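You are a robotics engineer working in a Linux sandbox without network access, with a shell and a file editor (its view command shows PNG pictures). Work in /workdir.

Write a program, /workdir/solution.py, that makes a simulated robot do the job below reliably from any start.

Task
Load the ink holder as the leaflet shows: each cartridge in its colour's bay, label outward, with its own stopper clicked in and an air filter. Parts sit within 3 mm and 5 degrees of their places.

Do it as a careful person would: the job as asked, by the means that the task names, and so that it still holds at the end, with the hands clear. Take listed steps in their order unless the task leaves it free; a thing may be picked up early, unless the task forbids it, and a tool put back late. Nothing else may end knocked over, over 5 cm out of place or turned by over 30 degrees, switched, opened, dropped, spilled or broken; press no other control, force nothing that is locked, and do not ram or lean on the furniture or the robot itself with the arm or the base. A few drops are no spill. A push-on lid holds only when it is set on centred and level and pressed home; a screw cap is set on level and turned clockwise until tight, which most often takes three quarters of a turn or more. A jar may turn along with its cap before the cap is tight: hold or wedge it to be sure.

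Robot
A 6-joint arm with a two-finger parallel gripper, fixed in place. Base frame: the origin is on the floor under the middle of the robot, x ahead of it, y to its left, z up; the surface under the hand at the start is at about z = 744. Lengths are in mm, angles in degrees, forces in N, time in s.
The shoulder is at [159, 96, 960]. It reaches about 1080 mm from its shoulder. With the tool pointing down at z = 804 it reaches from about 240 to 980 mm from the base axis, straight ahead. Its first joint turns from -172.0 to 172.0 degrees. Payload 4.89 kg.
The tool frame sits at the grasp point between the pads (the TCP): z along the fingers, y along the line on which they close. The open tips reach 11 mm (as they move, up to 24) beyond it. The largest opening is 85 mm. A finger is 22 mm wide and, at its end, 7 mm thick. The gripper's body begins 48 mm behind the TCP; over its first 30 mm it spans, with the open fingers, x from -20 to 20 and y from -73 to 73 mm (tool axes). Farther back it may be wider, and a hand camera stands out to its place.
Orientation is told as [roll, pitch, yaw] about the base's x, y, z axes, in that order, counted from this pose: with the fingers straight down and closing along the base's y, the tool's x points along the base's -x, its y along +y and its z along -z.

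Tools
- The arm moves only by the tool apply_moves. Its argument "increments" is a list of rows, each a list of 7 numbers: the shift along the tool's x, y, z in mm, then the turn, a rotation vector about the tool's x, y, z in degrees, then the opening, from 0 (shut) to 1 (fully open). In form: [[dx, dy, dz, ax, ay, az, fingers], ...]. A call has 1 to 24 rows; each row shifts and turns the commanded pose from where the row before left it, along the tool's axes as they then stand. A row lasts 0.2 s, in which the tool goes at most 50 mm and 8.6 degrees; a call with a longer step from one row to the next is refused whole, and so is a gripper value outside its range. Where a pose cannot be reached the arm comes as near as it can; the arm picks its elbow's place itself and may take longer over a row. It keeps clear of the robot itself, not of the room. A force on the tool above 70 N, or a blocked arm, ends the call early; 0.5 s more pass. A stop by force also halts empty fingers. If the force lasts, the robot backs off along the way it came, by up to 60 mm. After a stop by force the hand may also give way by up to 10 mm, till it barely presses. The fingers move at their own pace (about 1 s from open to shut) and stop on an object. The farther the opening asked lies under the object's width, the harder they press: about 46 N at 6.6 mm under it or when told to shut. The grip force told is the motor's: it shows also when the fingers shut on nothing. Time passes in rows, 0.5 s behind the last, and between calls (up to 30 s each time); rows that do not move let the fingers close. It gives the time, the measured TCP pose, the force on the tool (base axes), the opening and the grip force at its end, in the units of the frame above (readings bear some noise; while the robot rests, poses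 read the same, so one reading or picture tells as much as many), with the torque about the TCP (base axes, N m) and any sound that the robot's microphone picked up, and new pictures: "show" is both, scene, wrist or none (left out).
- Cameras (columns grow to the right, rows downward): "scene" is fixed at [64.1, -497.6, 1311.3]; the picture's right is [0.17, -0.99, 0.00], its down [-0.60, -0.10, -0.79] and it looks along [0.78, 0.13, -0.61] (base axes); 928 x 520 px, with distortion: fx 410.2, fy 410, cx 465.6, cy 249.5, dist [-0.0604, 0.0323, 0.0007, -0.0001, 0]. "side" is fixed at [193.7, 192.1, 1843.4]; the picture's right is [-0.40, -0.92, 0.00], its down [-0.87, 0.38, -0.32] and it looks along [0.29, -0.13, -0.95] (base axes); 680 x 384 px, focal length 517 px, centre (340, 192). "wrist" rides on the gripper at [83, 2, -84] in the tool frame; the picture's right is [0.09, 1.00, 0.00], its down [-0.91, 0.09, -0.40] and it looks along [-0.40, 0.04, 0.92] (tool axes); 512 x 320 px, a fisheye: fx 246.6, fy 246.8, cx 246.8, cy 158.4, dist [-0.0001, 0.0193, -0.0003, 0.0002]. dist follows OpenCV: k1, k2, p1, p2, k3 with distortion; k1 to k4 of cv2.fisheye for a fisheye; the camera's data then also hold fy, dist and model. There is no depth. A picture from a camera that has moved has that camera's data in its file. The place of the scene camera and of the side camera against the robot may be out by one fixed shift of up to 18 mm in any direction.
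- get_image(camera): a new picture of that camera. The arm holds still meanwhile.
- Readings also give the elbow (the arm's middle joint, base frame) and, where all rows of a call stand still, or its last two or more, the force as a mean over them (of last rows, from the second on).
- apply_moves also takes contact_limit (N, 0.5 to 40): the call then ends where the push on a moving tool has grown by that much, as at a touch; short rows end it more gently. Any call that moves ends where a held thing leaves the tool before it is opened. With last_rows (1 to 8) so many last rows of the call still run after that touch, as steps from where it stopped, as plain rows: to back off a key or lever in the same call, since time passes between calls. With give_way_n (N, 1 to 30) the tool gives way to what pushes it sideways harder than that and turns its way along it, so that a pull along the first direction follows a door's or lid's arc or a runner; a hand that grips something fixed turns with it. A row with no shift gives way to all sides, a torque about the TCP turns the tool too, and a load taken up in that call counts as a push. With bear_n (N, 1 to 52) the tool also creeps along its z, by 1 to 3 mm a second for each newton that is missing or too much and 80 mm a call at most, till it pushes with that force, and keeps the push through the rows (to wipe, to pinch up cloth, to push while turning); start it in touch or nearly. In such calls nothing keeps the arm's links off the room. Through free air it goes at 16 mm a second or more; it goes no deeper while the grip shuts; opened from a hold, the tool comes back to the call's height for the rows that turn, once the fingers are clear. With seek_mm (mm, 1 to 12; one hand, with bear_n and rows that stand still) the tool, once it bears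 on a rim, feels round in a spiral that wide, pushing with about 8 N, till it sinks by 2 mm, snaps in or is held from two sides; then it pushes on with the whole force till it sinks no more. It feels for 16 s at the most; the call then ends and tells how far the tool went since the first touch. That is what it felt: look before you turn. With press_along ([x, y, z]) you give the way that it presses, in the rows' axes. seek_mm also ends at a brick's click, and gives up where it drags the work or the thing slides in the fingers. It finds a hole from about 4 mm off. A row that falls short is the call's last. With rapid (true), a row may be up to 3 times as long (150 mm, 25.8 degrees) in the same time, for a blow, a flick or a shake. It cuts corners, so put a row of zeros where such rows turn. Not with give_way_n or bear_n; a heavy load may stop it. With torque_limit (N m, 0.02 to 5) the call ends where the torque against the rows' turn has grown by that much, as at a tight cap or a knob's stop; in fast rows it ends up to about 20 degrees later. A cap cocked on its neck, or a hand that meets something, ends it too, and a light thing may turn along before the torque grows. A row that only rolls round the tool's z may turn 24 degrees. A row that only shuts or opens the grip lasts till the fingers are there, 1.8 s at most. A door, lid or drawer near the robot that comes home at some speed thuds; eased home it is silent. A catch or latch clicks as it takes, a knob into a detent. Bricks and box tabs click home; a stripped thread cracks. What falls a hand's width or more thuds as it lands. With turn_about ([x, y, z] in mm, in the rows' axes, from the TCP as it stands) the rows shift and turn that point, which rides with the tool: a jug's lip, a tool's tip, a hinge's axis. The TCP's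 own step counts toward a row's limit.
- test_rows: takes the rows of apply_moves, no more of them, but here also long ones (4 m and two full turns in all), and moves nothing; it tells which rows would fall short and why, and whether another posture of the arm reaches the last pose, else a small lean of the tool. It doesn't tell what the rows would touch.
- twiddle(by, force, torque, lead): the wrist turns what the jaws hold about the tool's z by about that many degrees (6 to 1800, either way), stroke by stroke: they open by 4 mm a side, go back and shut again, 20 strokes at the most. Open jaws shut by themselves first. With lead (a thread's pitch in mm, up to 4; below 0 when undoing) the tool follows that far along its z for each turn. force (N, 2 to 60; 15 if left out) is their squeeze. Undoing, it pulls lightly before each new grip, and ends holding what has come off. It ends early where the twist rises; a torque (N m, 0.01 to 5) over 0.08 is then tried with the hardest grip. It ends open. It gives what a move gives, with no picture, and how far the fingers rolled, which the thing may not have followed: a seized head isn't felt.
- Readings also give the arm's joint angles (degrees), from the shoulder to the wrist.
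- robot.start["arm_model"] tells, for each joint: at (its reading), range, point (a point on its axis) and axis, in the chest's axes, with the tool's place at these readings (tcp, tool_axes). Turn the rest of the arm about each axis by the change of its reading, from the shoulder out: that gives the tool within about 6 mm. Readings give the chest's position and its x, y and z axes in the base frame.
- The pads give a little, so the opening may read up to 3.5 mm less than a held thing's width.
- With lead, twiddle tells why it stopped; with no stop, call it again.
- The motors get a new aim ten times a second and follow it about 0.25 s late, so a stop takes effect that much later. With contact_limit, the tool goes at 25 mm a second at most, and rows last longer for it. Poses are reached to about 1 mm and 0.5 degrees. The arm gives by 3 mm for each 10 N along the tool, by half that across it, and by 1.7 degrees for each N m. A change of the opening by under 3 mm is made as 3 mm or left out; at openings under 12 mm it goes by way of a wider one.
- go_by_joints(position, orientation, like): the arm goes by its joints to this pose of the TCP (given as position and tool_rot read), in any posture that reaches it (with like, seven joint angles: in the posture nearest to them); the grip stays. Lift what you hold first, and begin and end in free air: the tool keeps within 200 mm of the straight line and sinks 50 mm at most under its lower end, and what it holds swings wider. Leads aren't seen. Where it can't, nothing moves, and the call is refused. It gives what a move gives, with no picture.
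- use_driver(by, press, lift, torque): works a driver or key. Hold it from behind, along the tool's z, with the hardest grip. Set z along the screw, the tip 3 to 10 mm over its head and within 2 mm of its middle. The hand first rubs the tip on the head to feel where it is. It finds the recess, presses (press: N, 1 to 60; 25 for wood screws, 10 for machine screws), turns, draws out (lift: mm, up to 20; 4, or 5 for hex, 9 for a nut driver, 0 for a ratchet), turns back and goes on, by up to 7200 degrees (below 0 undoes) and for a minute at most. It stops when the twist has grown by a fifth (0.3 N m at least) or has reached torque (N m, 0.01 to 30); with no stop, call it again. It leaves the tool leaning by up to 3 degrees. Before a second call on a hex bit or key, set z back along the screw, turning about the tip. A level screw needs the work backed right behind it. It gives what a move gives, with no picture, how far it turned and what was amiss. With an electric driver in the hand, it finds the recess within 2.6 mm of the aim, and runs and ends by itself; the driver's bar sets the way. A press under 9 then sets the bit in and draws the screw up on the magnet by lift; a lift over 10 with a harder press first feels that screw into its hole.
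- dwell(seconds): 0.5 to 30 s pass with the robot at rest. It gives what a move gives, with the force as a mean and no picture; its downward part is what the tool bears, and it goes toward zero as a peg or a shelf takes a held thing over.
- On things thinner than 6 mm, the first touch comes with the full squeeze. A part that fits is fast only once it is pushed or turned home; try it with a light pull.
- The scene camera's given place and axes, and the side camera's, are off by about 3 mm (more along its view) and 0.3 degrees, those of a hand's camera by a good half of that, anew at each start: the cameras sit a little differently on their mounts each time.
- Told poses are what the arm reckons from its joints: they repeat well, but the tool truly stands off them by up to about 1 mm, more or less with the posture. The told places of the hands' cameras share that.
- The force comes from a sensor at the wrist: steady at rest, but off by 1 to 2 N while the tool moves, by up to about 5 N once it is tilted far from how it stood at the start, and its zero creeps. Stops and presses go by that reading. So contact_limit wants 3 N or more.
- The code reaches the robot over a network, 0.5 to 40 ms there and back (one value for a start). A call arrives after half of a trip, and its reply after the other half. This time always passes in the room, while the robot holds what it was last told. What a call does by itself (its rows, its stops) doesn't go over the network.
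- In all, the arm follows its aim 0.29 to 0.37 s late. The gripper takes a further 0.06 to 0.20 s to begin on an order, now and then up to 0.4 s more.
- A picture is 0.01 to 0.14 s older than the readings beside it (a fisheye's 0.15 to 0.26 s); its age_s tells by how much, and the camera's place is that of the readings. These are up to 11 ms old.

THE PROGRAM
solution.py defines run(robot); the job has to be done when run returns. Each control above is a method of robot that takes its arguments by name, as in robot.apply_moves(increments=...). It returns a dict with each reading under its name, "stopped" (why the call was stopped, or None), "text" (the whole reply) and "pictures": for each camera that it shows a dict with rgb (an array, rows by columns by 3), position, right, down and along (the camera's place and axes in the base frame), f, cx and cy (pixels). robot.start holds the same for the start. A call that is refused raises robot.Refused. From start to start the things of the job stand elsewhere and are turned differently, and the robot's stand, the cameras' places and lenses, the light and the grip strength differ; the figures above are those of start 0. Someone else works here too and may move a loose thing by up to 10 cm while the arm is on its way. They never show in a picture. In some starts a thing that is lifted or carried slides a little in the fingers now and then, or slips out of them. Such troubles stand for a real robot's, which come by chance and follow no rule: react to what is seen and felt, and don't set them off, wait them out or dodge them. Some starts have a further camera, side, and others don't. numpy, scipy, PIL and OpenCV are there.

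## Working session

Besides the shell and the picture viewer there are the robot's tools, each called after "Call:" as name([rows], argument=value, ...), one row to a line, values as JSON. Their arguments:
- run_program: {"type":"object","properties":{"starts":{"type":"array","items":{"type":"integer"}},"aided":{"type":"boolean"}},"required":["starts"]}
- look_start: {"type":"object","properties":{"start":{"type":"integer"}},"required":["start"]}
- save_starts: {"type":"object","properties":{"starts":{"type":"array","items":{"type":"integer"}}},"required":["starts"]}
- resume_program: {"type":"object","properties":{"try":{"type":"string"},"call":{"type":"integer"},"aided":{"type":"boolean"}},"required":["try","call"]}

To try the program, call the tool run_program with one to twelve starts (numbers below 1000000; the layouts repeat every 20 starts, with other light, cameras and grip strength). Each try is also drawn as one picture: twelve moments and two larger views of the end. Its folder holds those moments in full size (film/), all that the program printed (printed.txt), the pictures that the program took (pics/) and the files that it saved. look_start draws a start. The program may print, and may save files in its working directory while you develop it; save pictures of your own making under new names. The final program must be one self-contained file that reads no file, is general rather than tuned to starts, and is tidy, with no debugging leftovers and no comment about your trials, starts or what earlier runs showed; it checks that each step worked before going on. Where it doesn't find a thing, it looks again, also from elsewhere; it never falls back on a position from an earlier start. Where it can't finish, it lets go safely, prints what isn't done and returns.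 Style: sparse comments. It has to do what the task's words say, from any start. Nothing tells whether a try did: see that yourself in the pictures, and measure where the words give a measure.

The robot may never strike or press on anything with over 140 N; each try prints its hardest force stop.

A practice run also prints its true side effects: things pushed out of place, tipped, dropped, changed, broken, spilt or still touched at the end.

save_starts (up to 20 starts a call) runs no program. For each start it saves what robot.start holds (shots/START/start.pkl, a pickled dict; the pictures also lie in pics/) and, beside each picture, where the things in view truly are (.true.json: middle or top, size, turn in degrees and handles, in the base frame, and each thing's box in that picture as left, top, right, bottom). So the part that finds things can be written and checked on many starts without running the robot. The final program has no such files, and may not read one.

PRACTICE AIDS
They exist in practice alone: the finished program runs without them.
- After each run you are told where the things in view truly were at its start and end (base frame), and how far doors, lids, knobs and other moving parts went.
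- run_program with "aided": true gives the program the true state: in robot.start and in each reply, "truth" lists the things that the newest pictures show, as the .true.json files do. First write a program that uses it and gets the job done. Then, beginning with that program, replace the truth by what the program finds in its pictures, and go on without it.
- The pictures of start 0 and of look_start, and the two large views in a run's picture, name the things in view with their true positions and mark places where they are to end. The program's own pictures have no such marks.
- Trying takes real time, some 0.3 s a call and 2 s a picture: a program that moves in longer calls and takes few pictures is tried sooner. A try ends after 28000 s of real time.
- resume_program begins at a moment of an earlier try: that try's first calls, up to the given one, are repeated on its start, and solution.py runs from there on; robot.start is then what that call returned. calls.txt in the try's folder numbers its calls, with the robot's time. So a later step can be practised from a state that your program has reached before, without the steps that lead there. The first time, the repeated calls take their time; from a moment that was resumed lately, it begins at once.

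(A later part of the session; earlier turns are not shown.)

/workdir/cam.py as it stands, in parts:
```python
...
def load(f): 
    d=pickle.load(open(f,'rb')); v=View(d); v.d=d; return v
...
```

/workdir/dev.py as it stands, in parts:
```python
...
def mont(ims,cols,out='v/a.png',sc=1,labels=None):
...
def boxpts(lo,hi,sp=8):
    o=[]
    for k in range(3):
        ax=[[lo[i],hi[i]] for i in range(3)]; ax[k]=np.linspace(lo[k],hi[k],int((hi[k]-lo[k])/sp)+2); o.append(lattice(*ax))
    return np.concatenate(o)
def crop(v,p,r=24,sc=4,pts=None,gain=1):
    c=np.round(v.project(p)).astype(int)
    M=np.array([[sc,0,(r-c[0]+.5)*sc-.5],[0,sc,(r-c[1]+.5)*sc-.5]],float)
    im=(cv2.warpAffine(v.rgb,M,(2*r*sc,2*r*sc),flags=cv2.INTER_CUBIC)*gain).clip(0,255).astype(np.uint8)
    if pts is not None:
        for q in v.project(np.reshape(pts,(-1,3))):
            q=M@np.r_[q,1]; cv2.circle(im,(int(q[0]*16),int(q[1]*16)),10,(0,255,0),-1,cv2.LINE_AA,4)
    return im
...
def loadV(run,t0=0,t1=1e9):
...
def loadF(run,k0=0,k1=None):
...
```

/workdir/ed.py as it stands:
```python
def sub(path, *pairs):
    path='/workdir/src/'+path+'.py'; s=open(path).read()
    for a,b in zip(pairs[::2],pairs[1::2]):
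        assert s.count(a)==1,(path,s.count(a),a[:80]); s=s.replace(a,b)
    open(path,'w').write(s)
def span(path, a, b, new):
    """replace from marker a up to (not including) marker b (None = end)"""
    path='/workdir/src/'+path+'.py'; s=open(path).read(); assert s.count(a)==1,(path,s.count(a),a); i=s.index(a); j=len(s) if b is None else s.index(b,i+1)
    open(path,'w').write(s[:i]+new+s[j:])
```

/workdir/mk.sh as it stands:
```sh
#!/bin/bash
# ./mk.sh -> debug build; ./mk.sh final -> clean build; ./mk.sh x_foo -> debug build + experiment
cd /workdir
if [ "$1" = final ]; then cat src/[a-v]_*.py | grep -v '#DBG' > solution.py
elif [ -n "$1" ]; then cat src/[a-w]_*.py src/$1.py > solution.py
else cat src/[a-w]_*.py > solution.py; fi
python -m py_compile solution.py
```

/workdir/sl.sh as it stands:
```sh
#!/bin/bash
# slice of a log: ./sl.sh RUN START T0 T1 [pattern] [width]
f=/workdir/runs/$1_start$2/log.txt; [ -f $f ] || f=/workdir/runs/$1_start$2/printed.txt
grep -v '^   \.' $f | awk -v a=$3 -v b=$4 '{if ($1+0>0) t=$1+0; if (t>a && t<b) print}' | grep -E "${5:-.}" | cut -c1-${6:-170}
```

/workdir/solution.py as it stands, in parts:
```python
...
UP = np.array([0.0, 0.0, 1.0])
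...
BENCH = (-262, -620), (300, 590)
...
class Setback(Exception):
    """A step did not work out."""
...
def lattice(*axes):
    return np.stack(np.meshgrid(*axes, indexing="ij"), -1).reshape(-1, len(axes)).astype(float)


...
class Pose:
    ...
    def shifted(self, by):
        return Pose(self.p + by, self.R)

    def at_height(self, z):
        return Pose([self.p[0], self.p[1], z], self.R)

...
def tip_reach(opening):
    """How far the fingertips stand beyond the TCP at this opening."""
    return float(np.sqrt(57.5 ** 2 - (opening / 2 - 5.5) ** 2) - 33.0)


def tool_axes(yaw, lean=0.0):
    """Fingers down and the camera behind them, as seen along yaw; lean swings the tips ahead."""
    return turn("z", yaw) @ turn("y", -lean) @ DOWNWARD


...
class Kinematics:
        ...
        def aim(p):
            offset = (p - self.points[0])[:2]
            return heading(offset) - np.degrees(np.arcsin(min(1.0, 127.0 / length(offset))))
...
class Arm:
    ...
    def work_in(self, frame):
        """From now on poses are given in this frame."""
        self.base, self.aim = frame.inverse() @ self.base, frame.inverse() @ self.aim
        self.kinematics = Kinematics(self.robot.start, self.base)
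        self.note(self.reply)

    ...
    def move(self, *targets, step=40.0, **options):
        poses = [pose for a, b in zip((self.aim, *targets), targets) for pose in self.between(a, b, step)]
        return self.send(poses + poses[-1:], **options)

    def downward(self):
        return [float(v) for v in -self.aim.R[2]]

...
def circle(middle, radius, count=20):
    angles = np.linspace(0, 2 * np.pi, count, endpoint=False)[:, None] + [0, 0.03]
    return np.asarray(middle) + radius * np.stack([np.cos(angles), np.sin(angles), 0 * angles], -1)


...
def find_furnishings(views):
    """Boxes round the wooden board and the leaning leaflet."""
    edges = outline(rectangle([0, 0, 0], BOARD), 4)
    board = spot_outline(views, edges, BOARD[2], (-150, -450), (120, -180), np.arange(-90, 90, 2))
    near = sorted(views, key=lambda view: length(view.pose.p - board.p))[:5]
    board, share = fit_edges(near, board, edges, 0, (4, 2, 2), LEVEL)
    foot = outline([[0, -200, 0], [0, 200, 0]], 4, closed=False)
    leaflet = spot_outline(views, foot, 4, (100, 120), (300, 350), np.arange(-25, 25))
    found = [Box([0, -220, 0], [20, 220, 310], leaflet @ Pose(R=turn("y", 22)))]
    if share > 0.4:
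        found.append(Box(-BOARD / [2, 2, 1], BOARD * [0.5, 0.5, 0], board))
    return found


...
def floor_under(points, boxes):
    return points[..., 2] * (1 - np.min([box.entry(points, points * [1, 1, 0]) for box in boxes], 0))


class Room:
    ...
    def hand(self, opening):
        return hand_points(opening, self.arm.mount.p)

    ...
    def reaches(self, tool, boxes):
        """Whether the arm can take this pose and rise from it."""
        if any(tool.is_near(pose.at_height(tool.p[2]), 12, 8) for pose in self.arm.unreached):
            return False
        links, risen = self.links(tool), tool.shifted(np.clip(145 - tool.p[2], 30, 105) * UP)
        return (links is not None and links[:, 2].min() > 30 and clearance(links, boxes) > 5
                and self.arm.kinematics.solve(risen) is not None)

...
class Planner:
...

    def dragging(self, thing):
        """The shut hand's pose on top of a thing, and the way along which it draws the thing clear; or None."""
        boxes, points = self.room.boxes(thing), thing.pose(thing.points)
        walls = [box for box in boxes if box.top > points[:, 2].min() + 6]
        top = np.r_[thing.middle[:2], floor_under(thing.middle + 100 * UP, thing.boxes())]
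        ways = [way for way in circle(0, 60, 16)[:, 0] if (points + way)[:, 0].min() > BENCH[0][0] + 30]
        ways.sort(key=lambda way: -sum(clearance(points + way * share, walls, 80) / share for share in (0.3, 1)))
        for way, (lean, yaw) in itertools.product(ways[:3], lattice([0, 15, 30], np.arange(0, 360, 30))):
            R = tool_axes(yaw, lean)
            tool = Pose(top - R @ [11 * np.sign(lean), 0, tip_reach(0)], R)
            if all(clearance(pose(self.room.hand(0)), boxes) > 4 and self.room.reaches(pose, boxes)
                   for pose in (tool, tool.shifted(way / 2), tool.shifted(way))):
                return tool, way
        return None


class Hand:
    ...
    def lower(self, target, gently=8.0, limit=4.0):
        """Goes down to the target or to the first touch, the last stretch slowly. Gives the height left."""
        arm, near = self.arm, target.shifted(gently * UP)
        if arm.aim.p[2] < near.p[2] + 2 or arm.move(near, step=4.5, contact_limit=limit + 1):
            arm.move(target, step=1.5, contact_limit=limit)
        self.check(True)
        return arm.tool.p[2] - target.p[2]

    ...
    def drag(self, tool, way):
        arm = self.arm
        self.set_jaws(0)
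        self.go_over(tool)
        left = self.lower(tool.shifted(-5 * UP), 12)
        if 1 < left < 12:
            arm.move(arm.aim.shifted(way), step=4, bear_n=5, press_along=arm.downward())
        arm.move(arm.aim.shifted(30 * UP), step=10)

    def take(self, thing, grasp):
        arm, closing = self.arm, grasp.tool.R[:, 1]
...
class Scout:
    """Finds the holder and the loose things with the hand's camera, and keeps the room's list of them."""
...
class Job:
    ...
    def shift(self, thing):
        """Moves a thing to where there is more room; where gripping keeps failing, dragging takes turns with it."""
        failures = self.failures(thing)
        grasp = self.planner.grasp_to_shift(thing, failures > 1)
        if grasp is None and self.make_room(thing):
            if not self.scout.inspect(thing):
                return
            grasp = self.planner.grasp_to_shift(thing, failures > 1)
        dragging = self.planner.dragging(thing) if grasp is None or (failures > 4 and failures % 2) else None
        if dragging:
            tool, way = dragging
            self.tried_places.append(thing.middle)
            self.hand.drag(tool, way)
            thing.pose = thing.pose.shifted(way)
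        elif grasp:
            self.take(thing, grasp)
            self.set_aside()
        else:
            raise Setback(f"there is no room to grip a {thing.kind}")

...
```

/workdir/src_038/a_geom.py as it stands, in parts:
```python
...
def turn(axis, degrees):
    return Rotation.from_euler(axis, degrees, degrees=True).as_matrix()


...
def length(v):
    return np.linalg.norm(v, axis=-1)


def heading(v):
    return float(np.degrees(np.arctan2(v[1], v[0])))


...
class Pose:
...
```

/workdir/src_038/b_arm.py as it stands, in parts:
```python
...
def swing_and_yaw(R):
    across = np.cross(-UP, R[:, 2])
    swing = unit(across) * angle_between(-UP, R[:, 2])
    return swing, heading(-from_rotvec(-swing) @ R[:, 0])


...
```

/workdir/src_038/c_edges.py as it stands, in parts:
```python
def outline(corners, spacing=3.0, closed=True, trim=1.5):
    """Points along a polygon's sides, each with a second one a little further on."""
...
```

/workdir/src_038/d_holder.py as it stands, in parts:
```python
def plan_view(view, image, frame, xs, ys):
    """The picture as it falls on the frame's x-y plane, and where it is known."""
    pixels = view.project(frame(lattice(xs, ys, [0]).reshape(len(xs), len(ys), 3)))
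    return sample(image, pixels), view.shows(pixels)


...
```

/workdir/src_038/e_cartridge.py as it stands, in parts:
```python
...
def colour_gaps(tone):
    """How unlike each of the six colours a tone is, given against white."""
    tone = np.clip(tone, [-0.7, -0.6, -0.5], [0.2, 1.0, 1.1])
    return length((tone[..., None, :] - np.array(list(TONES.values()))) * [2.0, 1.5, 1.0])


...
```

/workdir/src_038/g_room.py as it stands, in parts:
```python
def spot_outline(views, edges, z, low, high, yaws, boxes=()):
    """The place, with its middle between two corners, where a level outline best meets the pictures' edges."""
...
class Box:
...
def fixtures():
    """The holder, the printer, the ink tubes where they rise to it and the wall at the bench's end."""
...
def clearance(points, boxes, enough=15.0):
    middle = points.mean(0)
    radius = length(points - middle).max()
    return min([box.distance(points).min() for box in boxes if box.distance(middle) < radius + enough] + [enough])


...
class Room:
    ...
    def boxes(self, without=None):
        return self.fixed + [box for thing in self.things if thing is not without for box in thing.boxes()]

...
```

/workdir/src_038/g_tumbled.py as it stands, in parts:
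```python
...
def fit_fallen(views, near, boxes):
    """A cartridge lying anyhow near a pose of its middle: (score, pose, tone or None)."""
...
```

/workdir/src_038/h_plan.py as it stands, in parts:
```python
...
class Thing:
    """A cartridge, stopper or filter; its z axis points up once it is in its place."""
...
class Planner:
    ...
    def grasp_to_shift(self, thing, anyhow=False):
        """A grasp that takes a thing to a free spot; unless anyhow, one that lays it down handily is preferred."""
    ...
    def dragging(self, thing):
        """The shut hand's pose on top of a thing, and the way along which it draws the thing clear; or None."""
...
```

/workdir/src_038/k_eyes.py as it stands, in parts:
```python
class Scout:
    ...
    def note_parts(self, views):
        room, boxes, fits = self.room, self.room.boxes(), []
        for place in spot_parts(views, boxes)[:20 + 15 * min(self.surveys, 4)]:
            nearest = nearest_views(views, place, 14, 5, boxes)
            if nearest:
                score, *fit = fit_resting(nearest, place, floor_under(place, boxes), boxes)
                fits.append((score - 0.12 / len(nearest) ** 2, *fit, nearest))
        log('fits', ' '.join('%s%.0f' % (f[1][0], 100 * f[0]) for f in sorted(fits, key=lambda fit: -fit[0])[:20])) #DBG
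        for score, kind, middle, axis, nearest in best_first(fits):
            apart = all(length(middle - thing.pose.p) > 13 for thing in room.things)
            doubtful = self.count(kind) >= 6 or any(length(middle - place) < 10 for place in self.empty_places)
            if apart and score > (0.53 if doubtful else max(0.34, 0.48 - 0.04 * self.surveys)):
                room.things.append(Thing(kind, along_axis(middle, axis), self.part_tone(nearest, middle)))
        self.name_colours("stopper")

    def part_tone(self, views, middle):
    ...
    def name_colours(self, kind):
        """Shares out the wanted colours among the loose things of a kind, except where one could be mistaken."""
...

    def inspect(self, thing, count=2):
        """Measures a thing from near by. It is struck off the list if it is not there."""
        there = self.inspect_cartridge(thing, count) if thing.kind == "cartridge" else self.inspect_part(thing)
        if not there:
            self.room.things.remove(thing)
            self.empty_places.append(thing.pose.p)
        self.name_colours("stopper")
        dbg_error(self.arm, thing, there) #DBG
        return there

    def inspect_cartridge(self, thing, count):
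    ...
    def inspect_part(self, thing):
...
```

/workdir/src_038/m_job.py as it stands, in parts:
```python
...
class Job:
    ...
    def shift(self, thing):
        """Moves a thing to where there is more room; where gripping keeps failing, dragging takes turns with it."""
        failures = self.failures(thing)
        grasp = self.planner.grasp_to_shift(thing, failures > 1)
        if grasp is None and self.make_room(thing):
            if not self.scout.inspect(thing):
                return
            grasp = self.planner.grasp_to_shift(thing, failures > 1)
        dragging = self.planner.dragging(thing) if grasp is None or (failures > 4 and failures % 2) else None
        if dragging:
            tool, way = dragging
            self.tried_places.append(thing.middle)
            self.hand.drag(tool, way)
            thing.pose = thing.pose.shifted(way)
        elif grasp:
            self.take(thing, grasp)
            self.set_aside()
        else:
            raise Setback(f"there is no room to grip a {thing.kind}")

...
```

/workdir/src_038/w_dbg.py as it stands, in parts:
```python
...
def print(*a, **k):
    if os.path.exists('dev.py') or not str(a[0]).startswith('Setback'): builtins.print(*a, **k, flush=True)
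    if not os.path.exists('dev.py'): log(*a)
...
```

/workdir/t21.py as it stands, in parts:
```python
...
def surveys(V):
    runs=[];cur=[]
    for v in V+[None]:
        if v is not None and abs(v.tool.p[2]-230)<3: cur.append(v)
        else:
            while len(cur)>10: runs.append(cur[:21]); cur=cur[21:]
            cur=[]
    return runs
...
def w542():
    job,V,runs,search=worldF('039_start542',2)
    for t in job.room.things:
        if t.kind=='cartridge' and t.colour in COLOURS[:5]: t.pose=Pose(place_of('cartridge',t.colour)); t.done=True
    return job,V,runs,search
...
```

```bash
cd /workdir && grep -n -A10 "^def plan_view" src/*.py | cut -d- -f3-; cat > t22.py <<'E'
from t21 import *
foot = outline([[0, -200, 0], [0, 200, 0]], 4, closed=False)
def sweep(S,leaf,off,lean,yaw=0,us=np.arange(30,200,2.),show=False):
    F=leaf@Pose([off,0,0],turn('z',yaw)@turn('y',lean-90)); ys=np.arange(-130,130,2.) if not show else np.arange(-290,290,1.); ims=[]
    for v in S:
        im,sh=plan_view(v,np.float32(v.rgb),F,us,ys)
        if show: return im[::-1,::-1]
        g=im.mean(-1); g=cv2.GaussianBlur(g,(0,0),1)-cv2.GaussianBlur(g,(0,0),5); ims.append((g,sh))
    c=[]
    for (a,sa),(b,sb) in itertools.combinations(ims,2):
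        m=sa&sb
        if m.mean()>.15: c.append(np.corrcoef(a[m],b[m])[0,1])
    return np.mean(c)
if __name__=='__main__':
  from scipy.optimize import minimize
  for run in sys.argv[1:]:
    S=surveys(loadF(run,0,30))[0]
    leaf = spot_outline(S, foot, 4, (100, 120), (300, 350), np.arange(-25, 25))
    N=sorted(S,key=lambda v:length(v.pose.p-leaf.p))[:6]
    b=max((sweep(N,leaf,o,l),o,l) for o in range(-10,50,5) for l in range(14,36,3))
    r=minimize(lambda q:-sweep(N,leaf,*q),[b[1],b[2],0.01],method='Nelder-Mead',options=dict(xatol=.1,fatol=1e-3,initial_simplex=np.array([b[1],b[2],0.])+np.r_[np.zeros((1,3)),np.eye(3)*1.5]))
    print(run,leaf.p,round(heading(leaf.R[:,0])),r.x,round(-r.fun,2))
E
(python t22.py 039_start54{2,0,1,3,4,5,6,7,8,9} > /tmp/a.txt & python t22.py 038_start55{0,1,2,3,4,5,6,7,8,9} >/tmp/b.txt; wait); cat /tmp/a.txt /tmp/b.txt
```

```text
src/d_holder.py:3:def plan_view(view, image, frame, xs, ys):
    """The picture as it falls on the frame's x-y plane, and where it is known."""
    pixels = view.project(frame(lattice(xs, ys, [0]).reshape(len(xs), len(ys), 3)))
    return sample(image, pixels), view.shows(pixels)


def spot_holder(view, top):
    """The best match for the holder's top on a level plane: (score, pose of the holder)."""
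    def relief(image):
        image = np.log(image + 0.03)
        return cv2.GaussianBlur(image, (0, 0), 1) - 0.7 * cv2.GaussianBlur(image, (0, 0), 7)
039_start542 [166. 262.   4.] 0 [-0.8 30.1  0.3] 0.97
039_start540 [216. 224.   4.] 3 [-0.7 30.2  1.2] 0.93
039_start541 [212. 176.   4.] 6 [-0.3 29.7  0.8] 0.94
039_start543 [192. 262.   4.] -1 [-0.3 29.9  0.5] 0.94
039_start544 [196. 218.   4.] -2 [-1.1 30.   0.1] 0.93
039_start545 [214. 236.   4.] 0 [-1.  30.3 -0.1] 0.95
039_start546 [204. 188.   4.] 1 [-1.1 30.  -0.3] 0.96
039_start547 [218. 200.   4.] 0 [-0.4 30.5  0.4] 0.94
039_start548 [190. 210.   4.] 0 [ 0.2 29.6  0.5] 0.94
039_start549 [200. 202.   4.] 2 [-0.2 30.2 -0.2] 0.92
038_start550 [214. 222.   4.] 0 [-1.1 30.1  1.1] 0.93
038_start551 [216. 188.   4.] -1 [-1.2 29.8  0.3] 0.93
038_start552 [224. 174.   4.] -1 [ 1.5 29.   1.2] 0.94
038_start553 [164. 194.   4.] 6 [-0.4 30.   0.4] 0.88
038_start554 [190. 294.   4.] 3 [-1.3 30.2  1.3] 0.93
038_start555 [204. 214.   4.] 0 [-0.4 30.1  0. ] 0.92
038_start556 [218. 192.   4.] 2 [-0.4 29.6  0.6] 0.94
038_start557 [202. 204.   4.] 1 [-1.1 30.  -0.1] 0.96
038_start558 [216. 258.   4.] 0 [-0.9 30.8  0.8] 0.96
038_start559 [214. 200.   4.] 1 [-0.2 29.5 -0. ] 0.94
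```

```bash
cd /workdir && cat > t23.py <<'E'
from t22 import *
job,V,runs,search=w542(); S=runs[0]
leaf = spot_outline(S, foot, 4, (100, 120), (300, 350), np.arange(-25, 25))
im=sweep([V[-0]],leaf,-.7,30,0,np.arange(-20,340,1.),True)
im2=sweep(sorted(S,key=lambda v:length(v.tool.p-[-15,250,230]))[:1],leaf,-.7,30,0,np.arange(-20,340,1.),True)
job.room.things=[t for t in job.room.things if t.done or t.kind!='cartridge']
byn={int(v.file[-13:-10]):v for v in V}; k=len(fixtures()); ims=[]
for lean in (22,29.5):
    job.room.fixed[k]=Box([0, -220, 0], [20, 220, 310], leaf @ Pose(R=turn("y", lean)))
    for g in ((417,419,423),(485,487,491),(603,605,609)):
        W=[byn[n] for n in g]; sc,pose,tone=fit_fallen(W,Pose([162,100,30],turn('x',90)),job.room.boxes())
        t=Thing('cartridge',pose,tone); print(lean,round(sc,2),t.middle,pose.R[:,0],pose.R[:,2],tone is not None and colour_gaps(tone),clearance(pose(t.points),job.room.boxes()))
    t.colour='grey'; job.room.things.append(t); g=job.planner.grasp_to_shift(t); d=job.planner.dragging(t); job.room.things.pop()
    print('grasp',g and (g.width,g.opening,swing_and_yaw(g.tool.R)),'drag',d and (d[0].p,swing_and_yaw(d[0].R),d[1]))
mont([im,im2]+[crop(v,t.middle,90,2,pose(boxpts([-28,-14,-95],[28,14,0]))) for v in W[:2]],2)
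E
python t23.py | grep -v '^   0'
```

```text
22 0.4 [164.1 100.6  29.3] [0.6 0.  0.8] [ 0. -1.  0.] [0.8 0.9 1.6 1.2 1.4 0.1] -9.978965600888188
22 0.4 [164.5 100.9  30. ] [-0.6 -0.  -0.8] [ 0. -1.  0.] [0.7 0.9 1.6 1.2 1.4 0.1] -9.46543865438175
22 0.41 [164.4 100.5  29.5] [0.6 0.  0.8] [ 0. -1.  0.] [0.7 0.9 1.6 1.2 1.4 0.1] -9.667037594418009
grasp None drag (array([164.4, 100.5,  75.8]), (array([ 0., -0.,  0.]), 0.0), array([-55.4,  23. ,   0. ]))
29.5 0.47 [163.8 100.8  29.9] [-0.6 -0.  -0.8] [ 0. -1.  0.] [0.8 0.9 1.6 1.2 1.4 0.1] -3.564609332271842
29.5 0.47 [164.6 100.7  29.4] [-0.6 -0.  -0.8] [ 0. -1.  0.] [0.7 0.9 1.6 1.2 1.4 0.1] -5.273857910637447
29.5 0.48 [164.3 100.5  29.9] [-0.6 -0.  -0.8] [ 0. -1.  0.] [0.7 0.9 1.6 1.2 1.4 0.1] -4.473997682947122
grasp None drag (array([164.3, 100.5,  76.2]), (array([ 0., -0.,  0.]), 0.0), array([-55.4,  23. ,   0. ]))
```

View /workdir/v/a.png

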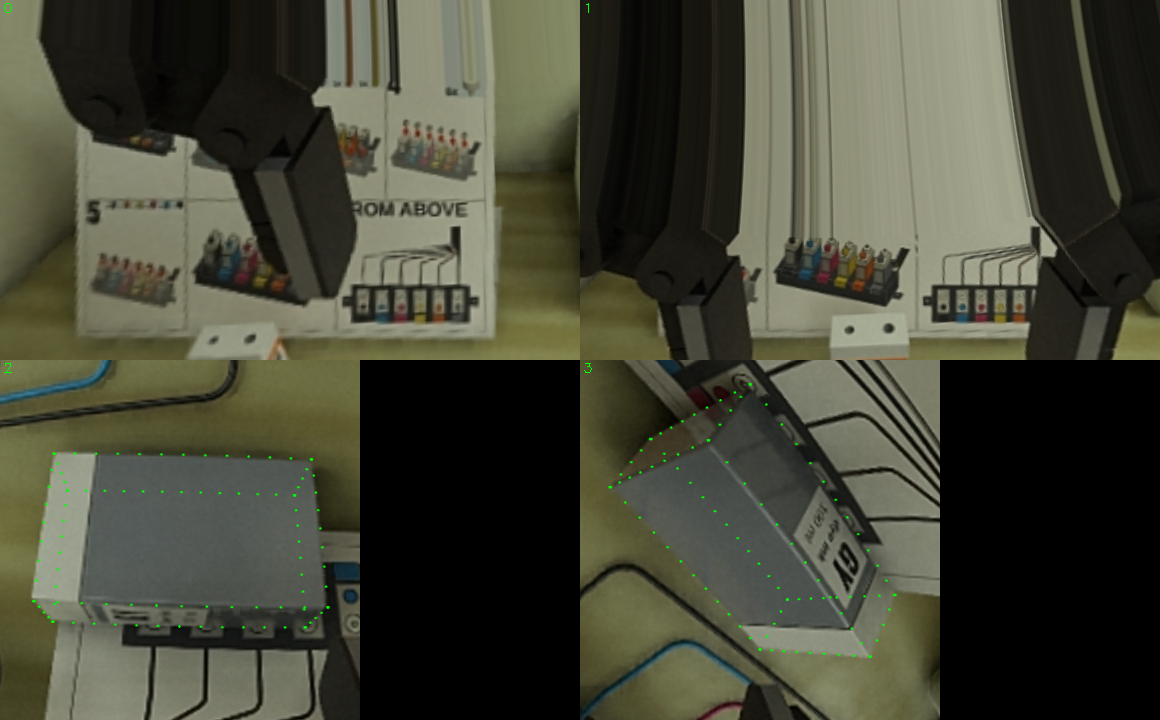

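```bash
cd /workdir && python - <<'E'
import json
for n in (413,417,419,423,431,434,437,440):
    j=json.load(open(f'runs/039_start542/pics/{n}_wrist.json')); print(n,{k:v for k,v in j.items() if k in('clock','age_s','time')},j['position'])
E
awk 'NR>=376 && NR<=412 {printf "%s %s; ", $1, $2}' runs/039_start542/calls.txt
```

```text
413 {'age_s': 0.173} [702.1, 372.5, 1047.7]
417 {'age_s': 0.173} [703.7, 72.2, 922.9]
419 {'age_s': 0.171} [788.5, 150.6, 923.8]
423 {'age_s': 0.18} [781.7, -13.9, 923.3]
431 {'age_s': 0.16} [649.9, 97.0, 925.7]
434 {'age_s': 0.168} [728.0, 12.1, 924.2]
437 {'age_s': 0.17} [734.0, 175.7, 923.8]
440 {'age_s': 0.167} [317.9, -416.8, 1060.1]
376 825.7; 377 830.4; 378 832.4; 379 833.7; 380 835.3; 381 837.8; 382 839.6; 383 840.6; 384 844.5; 385 845.5; 386 851.1; 387 852.1; 388 853.1; 389 859.8; 390 860.6; 391 861.7; 392 864.1; 393 865.2; 394 867.6; 395 868.6; 396 871.1; 397 872.1; 398 874.6; 399 875.6; 400 878.1; 401 879.1; 402 881.8; 403 882.9; 404 885.3; 405 886.3; 406 888.8; 407 889.8; 408 892.3; 409 893.3; 410 895.8; 411 896.8; 412 899.2; 
```

```bash
cd /workdir && python - <<'E'
from ed import *
span('h_plan','    def dragging(self, thing):',None,'''    def dragging(self, thing, failures=0):
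        """The shut hand's pose on top of a thing, and the way along which it draws the thing clear; or None."""
        boxes, points = self.room.boxes(thing), thing.pose(thing.points)
        walls = [box for box in boxes if box.top > points[:, 2].min() + 6]
        tips = lattice(np.arange(-11, 12), np.arange(-7, 8), [tip_reach(0)])
        ways = [way for way in circle(0, 60, 16)[:, 0] if (points + way)[:, 0].min() > BENCH[0][0] + 30]
        ways.sort(key=lambda way: -sum(clearance(points + way * share, walls, 80) / share for share in (0.3, 1)))
        ways = np.roll(ways[:3], -failures, 0)
        for way, (lean, yaw) in itertools.product(ways, lattice([0, 15, 30], np.arange(0, 360, 30))):
            R = tool_axes(yaw, lean)
            above = Pose(thing.middle + 100 * UP - R @ [11 * np.sign(lean), 0, tip_reach(0)], R)
            tool = above.shifted(UP * (floor_under(above(tips), thing.boxes()) - above(tips)[:, 2]).max())
            if all(clearance(pose(self.room.hand(0)), boxes) > 4 and self.room.reaches(pose, boxes)
                   for pose in (tool, tool.shifted(way / 2), tool.shifted(way))):
                return tool, way
        return None
''')
sub('m_job','''        dragging = self.planner.dragging(thing) if grasp is None or (failures > 4 and failures % 2) else None
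''','''        dragging = self.planner.dragging(thing, failures) if grasp is None or (failures > 4 and failures % 2) else None
''')
sub('j_hand','''        left = self.lower(tool.shifted(-5 * UP), 12)
        if 1 < left < 12:
            arm.move(arm.aim.shifted(way), step=4, bear_n=5, press_along=arm.downward())
        log('drag', way, 'left %.1f' % left, arm.tool.p - tool.p, arm.force) #DBG
        arm.move(arm.aim.shifted(30 * UP), step=10)
''','''        landed = 1 < self.lower(tool.shifted(-7 * UP), 14) < 14
        log('drag', way, 'landed', arm.tool.p - tool.p) #DBG
        if landed:
            arm.move(arm.aim.shifted(way), step=4, bear_n=5, press_along=arm.downward())
        log('drag end', arm.tool.p - tool.p, arm.force) #DBG
        arm.move(arm.aim.shifted(30 * UP), step=10)
        if not landed:
            raise Setback("the fingers did not land on it")
''')
sub('g_room','turn("y", 22)','turn("y", 27)')
E
cat > mkres.py <<'E'
import pickle,sys,numpy as np
def L(x): return x.tolist() if isinstance(x,np.ndarray) else [L(i) for i in x] if isinstance(x,(list,tuple)) else {k:L(v) for k,v in x.items()} if isinstance(x,dict) else x
m=L(pickle.load(open(f'shots/{sys.argv[1]}/start.pkl','rb'))['arm_model'])
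open('solution.py','a').write('''
_fit = Job.fit_all
Job.fit_all = lambda self, kind: _fit(self, kind) if kind == 'cartridge' else None
Job.fetch_out = lambda self, part: None
Job.clear_bays = lambda self: None
def _find(self):
    arm=self.arm; arm.move(arm.aim.at_height(1120)); arm.move(Pose([560,0,1120],tool_axes(0)))
    arm.mount=Pose(*map(np.array,MOUNT)); arm.work_in(Pose(*map(np.array,FRAME)))
Scout.find_holder=_find
_run=run
def run(robot):
    r=robot.apply_moves(increments=[[0,0,0,0,0,0,1]]*3,show='wrist')
    robot.start.update(r); robot.start.setdefault('arm_model',%r)
    _run(robot)
'''%m)
from dev import loadF
v=loadF(sys.argv[2],0,1)[0]
open('solution.py','a').write('MOUNT=%r\nFRAME=%r\n'%(L([v.mount.p,v.mount.R]),L([v.H.p,v.H.R])))
E
./mk.sh && python mkres.py 2 039_start542
```

```text
(no output)
```

Call:
resume_program(try="039_start542", call=360)

```text
start 542: the program ran to its end; ended at 1630 s after 369 calls; force stops 0; side effects: none; picture: runs/040_start542/film.png
truly, at the start (base frame, mm): black ink cartridge middle [539.0, 271.0, 786.0], turned 20.0 degrees; air filter middle [699.0, -190.0, 754.0], turned -147.0 degrees; cyan ink cartridge middle [649.0, 359.0, 786.0], turned 69.0 degrees; air filter middle [717.0, -223.0, 748.0], turned -124.0 degrees; magenta ink cartridge middle [530.0, 195.0, 786.0], turned -175.0 degrees; air filter middle [741.0, -374.0, 754.0], turned 167.0 degrees; yellow ink cartridge middle [491.0, 405.0, 786.0], turned -174.0 degrees; air filter middle [551.0, -161.0, 754.0], turned -63.0 degrees; orange ink cartridge middle [732.0, 230.0, 786.0], turned 1.0 degrees; air filter middle [768.0, -202.0, 754.0], turned 101.0 degrees; grey ink cartridge middle [619.0, 234.0, 786.0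], turned -164.0 degrees; air filter middle [704.0, -116.0, 754.0], turned 154.0 degrees; black stopper middle [477.0, -59.0, 746.0], turned -172.0 degrees; cyan stopper middle [440.0, 13.0, 746.0], turned 16.0 degrees; magenta stopper middle [504.0, -170.0, 746.0], turned 70.0 degrees; yellow stopper middle [724.0, -298.0, 746.0], turned -149.0 degrees
truly, at the end (base frame, mm): black ink cartridge middle [628.0, 92.0, 798.0], turned -92.0 degrees; air filter middle [699.0, -190.0, 754.0], turned -147.0 degrees; cyan ink cartridge middle [627.0, 45.0, 798.0], turned -92.0 degrees; air filter middle [717.0, -223.0, 748.0], turned -124.0 degrees; magenta ink cartridge middle [626.0, -2.0, 798.0], turned -92.0 degrees; air filter middle [741.0, -374.0, 754.0], turned 167.0 degrees; yellow ink cartridge middle [623.0, -49.0, 798.0], turned -92.0 degrees; air filter middle [551.0, -161.0, 754.0], turned -63.0 degrees; orange ink cartridge middle [622.0, -96.0, 798.0], turned -92.0 degrees; air filter middle [768.0, -202.0, 754.0], turned 101.0 degrees; grey ink cartridge middle [619.0, -143.0, 798.0], turned -92.0 degrees; air filter middle [704.0, -116.0, 754.0], turned 154.0 degrees; black stopper middle [477.0, -59.0, 746.0], turned -172.0 degrees; cyan stopper middle [440.0, 13.0, 746.0], turned 16.0 degrees; magenta stopper middle [463.0, -148.0, 746.0], turned -97.0 degrees; yellow stopper middle [724.0, -298.0, 746.0], turned -149.0 degrees
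Not done: filter for black, cyan, magenta, yellow, orange, grey; stopper for black, cyan, magenta, yellow, orange, grey.
```

```bash
cd /workdir && ./sl.sh 040 542 0 2000 'take|inspect.*grey|put down|Setback|drag|DONE.*grey|STOP|fallen ' 130 | head -40
```

```text
 951   fallen 0.44 [ 4.9  0.5 -5.9] [-0.2 -0.  -0.1]
 951 inspect True cartridge grey [164.8  53.1  30.5] tilt 88 head -90 
 962 drag [-55.4  23.    0. ] landed [-0.9 -0.4  0.8]
 966 drag end [-56.2  22.3 -27.8] [ 0.8 -1.5  0. ]
 986   fallen 0.55 [ 40.2 -16.7  -9.2] [-0.3 -0.  -0.1]
 986 inspect True cartridge grey [149.6  59.3  21.2] tilt 90 head -85 
 998 drag [-42.4 -42.4   0. ] landed [ 0.2 -0.1 -0.4]
1001 drag end [-42.3 -42.  -16. ] [ 0.6 -0.9  0.2]
1020   fallen 0.27 [-11.2  10.7   2.6] [-0.  0.  0.]
1020 inspect False cartridge grey [107.2  16.9  21.2] tilt 90 head -85 
1151   fallen 0.51 [ 0.3 -1.3 -0.9] [-0.2 -0.  -0.1]
1151 inspect True cartridge grey [156.7  49.9  13.1] tilt 90 head -82 
1162 drag [-42.4 -42.4   0. ] landed [ 0.2  0.2 -0. ]
1166 drag end [-43.1 -41.   -2.1] [ 0.7 -1.2  0.4]
1188   fallen 0.28 [-12.5  64.   45.6] None
1188 inspect False cartridge grey [114.2   7.5  13.1] tilt 90 head -82 
1322   fallen 0.52 [ 1.1 -0.7 -2.3] [-0.3 -0.  -0.1]
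1322 inspect True cartridge grey [159.2  34.7  11.9] tilt 90 head -82 
1333 drag [-42.4 -42.4   0. ] landed [ 0.2 -0.2  0.7]
1337 drag end [-41.7 -42.9  -0.3] [ 0.6 -0.4  2.6]
1358   fallen 0.27 [-16.6  74.5  49.4] None
1358 inspect False cartridge grey [116.7  -7.7  11.9] tilt 90 head -82 
1489   fallen 0.53 [ 0.  -1.  -0.5] [-0.2 -0.  -0.1]
1489 inspect True cartridge grey [160.8  21.2  12.2] tilt 91 head -82 
1509 take cartridge grey sq True lean 76 hold 2.8 [-19.4   0.    5.3] -> [-18.6  -1.1   5.8] left 0.3 open 70.0 w 55.9 81.5
1522 put down [-145.    94.1   24.3] left 1.2 55.9
1542   fallen 0.64 [-0.1  1.  -1.7] [-0.2 -0.  -0.1]
1542 inspect True cartridge grey [-144.2   79.3   12.4] tilt 91 head -90 
1560 take cartridge grey sq True lean 46 hold 2.7 [-14.3   0.   -0.7] -> [-13.4  -0.3  -0.6] left -0.6 open 70.0 w 55.9 81.5
1572 put down [-145.   116.1   85. ] left -0.7 55.9
1586 inspect True cartridge grey [-144.5  124.4   95.1] tilt 0 head -1 
1600 take cartridge grey sq True lean 0 hold 3.7 [-0.   0.  -6.1] -> [ 0.2  0.4 -7.3] left -1.1 open 42.0 w 28.1 79.9
1625 inspect True cartridge grey [   5.7 -117.4  107. ] tilt 0 head -0 
1625 DONE cartridge grey
```

```bash
cd /workdir && cat > t24.py <<'E'
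from t22 import *
from scipy.optimize import minimize
VF=loadF('039_start542'); R=surveys(VF); leaf=spot_outline(R[0], foot, 4, (100, 120), (300, 350), np.arange(-25, 25))
V=loadV('040_start542'); R2=surveys(V)
for S in R[:4]+R2:
    N=sorted(S,key=lambda v:length(v.pose.p-leaf.p))[:6]
    b=max((sweep(N,leaf,o,30,y),o,y) for o in range(-5,30,4) for y in range(-6,7,2))
    r=minimize(lambda q:-sweep(N,leaf,*q),[b[1],30,b[2]],method='Nelder-Mead',options=dict(xatol=.1,fatol=1e-3,initial_simplex=np.array([b[1],30,b[2]])+np.r_[np.zeros((1,3)),np.eye(3)*1.5]))
    l=spot_outline(S, foot, 4, (100, 120), (300, 350), np.arange(-25, 25))
    print(r.x,round(-r.fun,2),l.p,round(heading(l.R[:,0])))
W=[v for v in V if 1135<v.clock<1152]
mont([crop(v,np.array([150,97,14.]),100,2) for v in W[-3:]],3)
E
python t24.py
```

```text
[-0.6 30.   0.3] 0.97 [166. 262.   4.] 0
[-0.7 30.3  0.4] 0.96 [166. 262.   4.] 0
[ 0.9 30.   0.8] 0.97 [168. 290.   4.] 0
[ 1.8 29.6  1.3] 0.92 [168. 290.   4.] 0
[ 2.1 29.9  1.1] 0.96 [168. 290.   4.] 0
[ 6.9 31.   3.1] 0.95 [174. 306.   4.] 2
[ 9.3 29.9  2.7] 0.97 [174. 300.   4.] 2
[ 9.5 29.8  2.8] 0.92 [174. 314.   4.] 2
```

View /workdir/v/a.png

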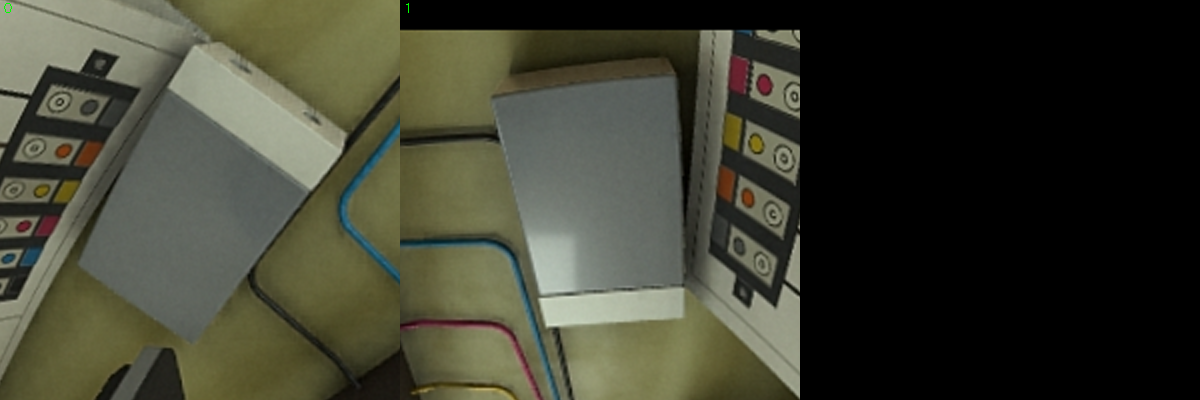

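```bash
cd /workdir && python - <<'E'
from ed import *
span('k_eyes','    def inspect(self, thing, count=2):','        self.name_colours("stopper")\n        dbg_error','''    def inspect(self, thing, count=2, shifts=(0,)):
        """Measures a thing from near by, at each shift from its known place in turn. It is struck off if not there."""
        known = thing.pose
        for shift in shifts:
            thing.pose = known.shifted(shift)
            there = self.inspect_cartridge(thing, count) if thing.kind == "cartridge" else self.inspect_part(thing)
            if there:
                break
        else:
            self.room.things.remove(thing)
            self.empty_places.append(known.p)
''')
sub('m_job','''            thing.pose = thing.pose.shifted(way)
''','''            self.scout.inspect(thing, shifts=np.outer([1, 0, 0.5], way))
''')
E
grep -n -A2 "def shifted" src/a_geom.py; ./mk.sh x_chaos
```

```text
105:    def shifted(self, by):
106-        return Pose(self.p + by, self.R)
107-
```

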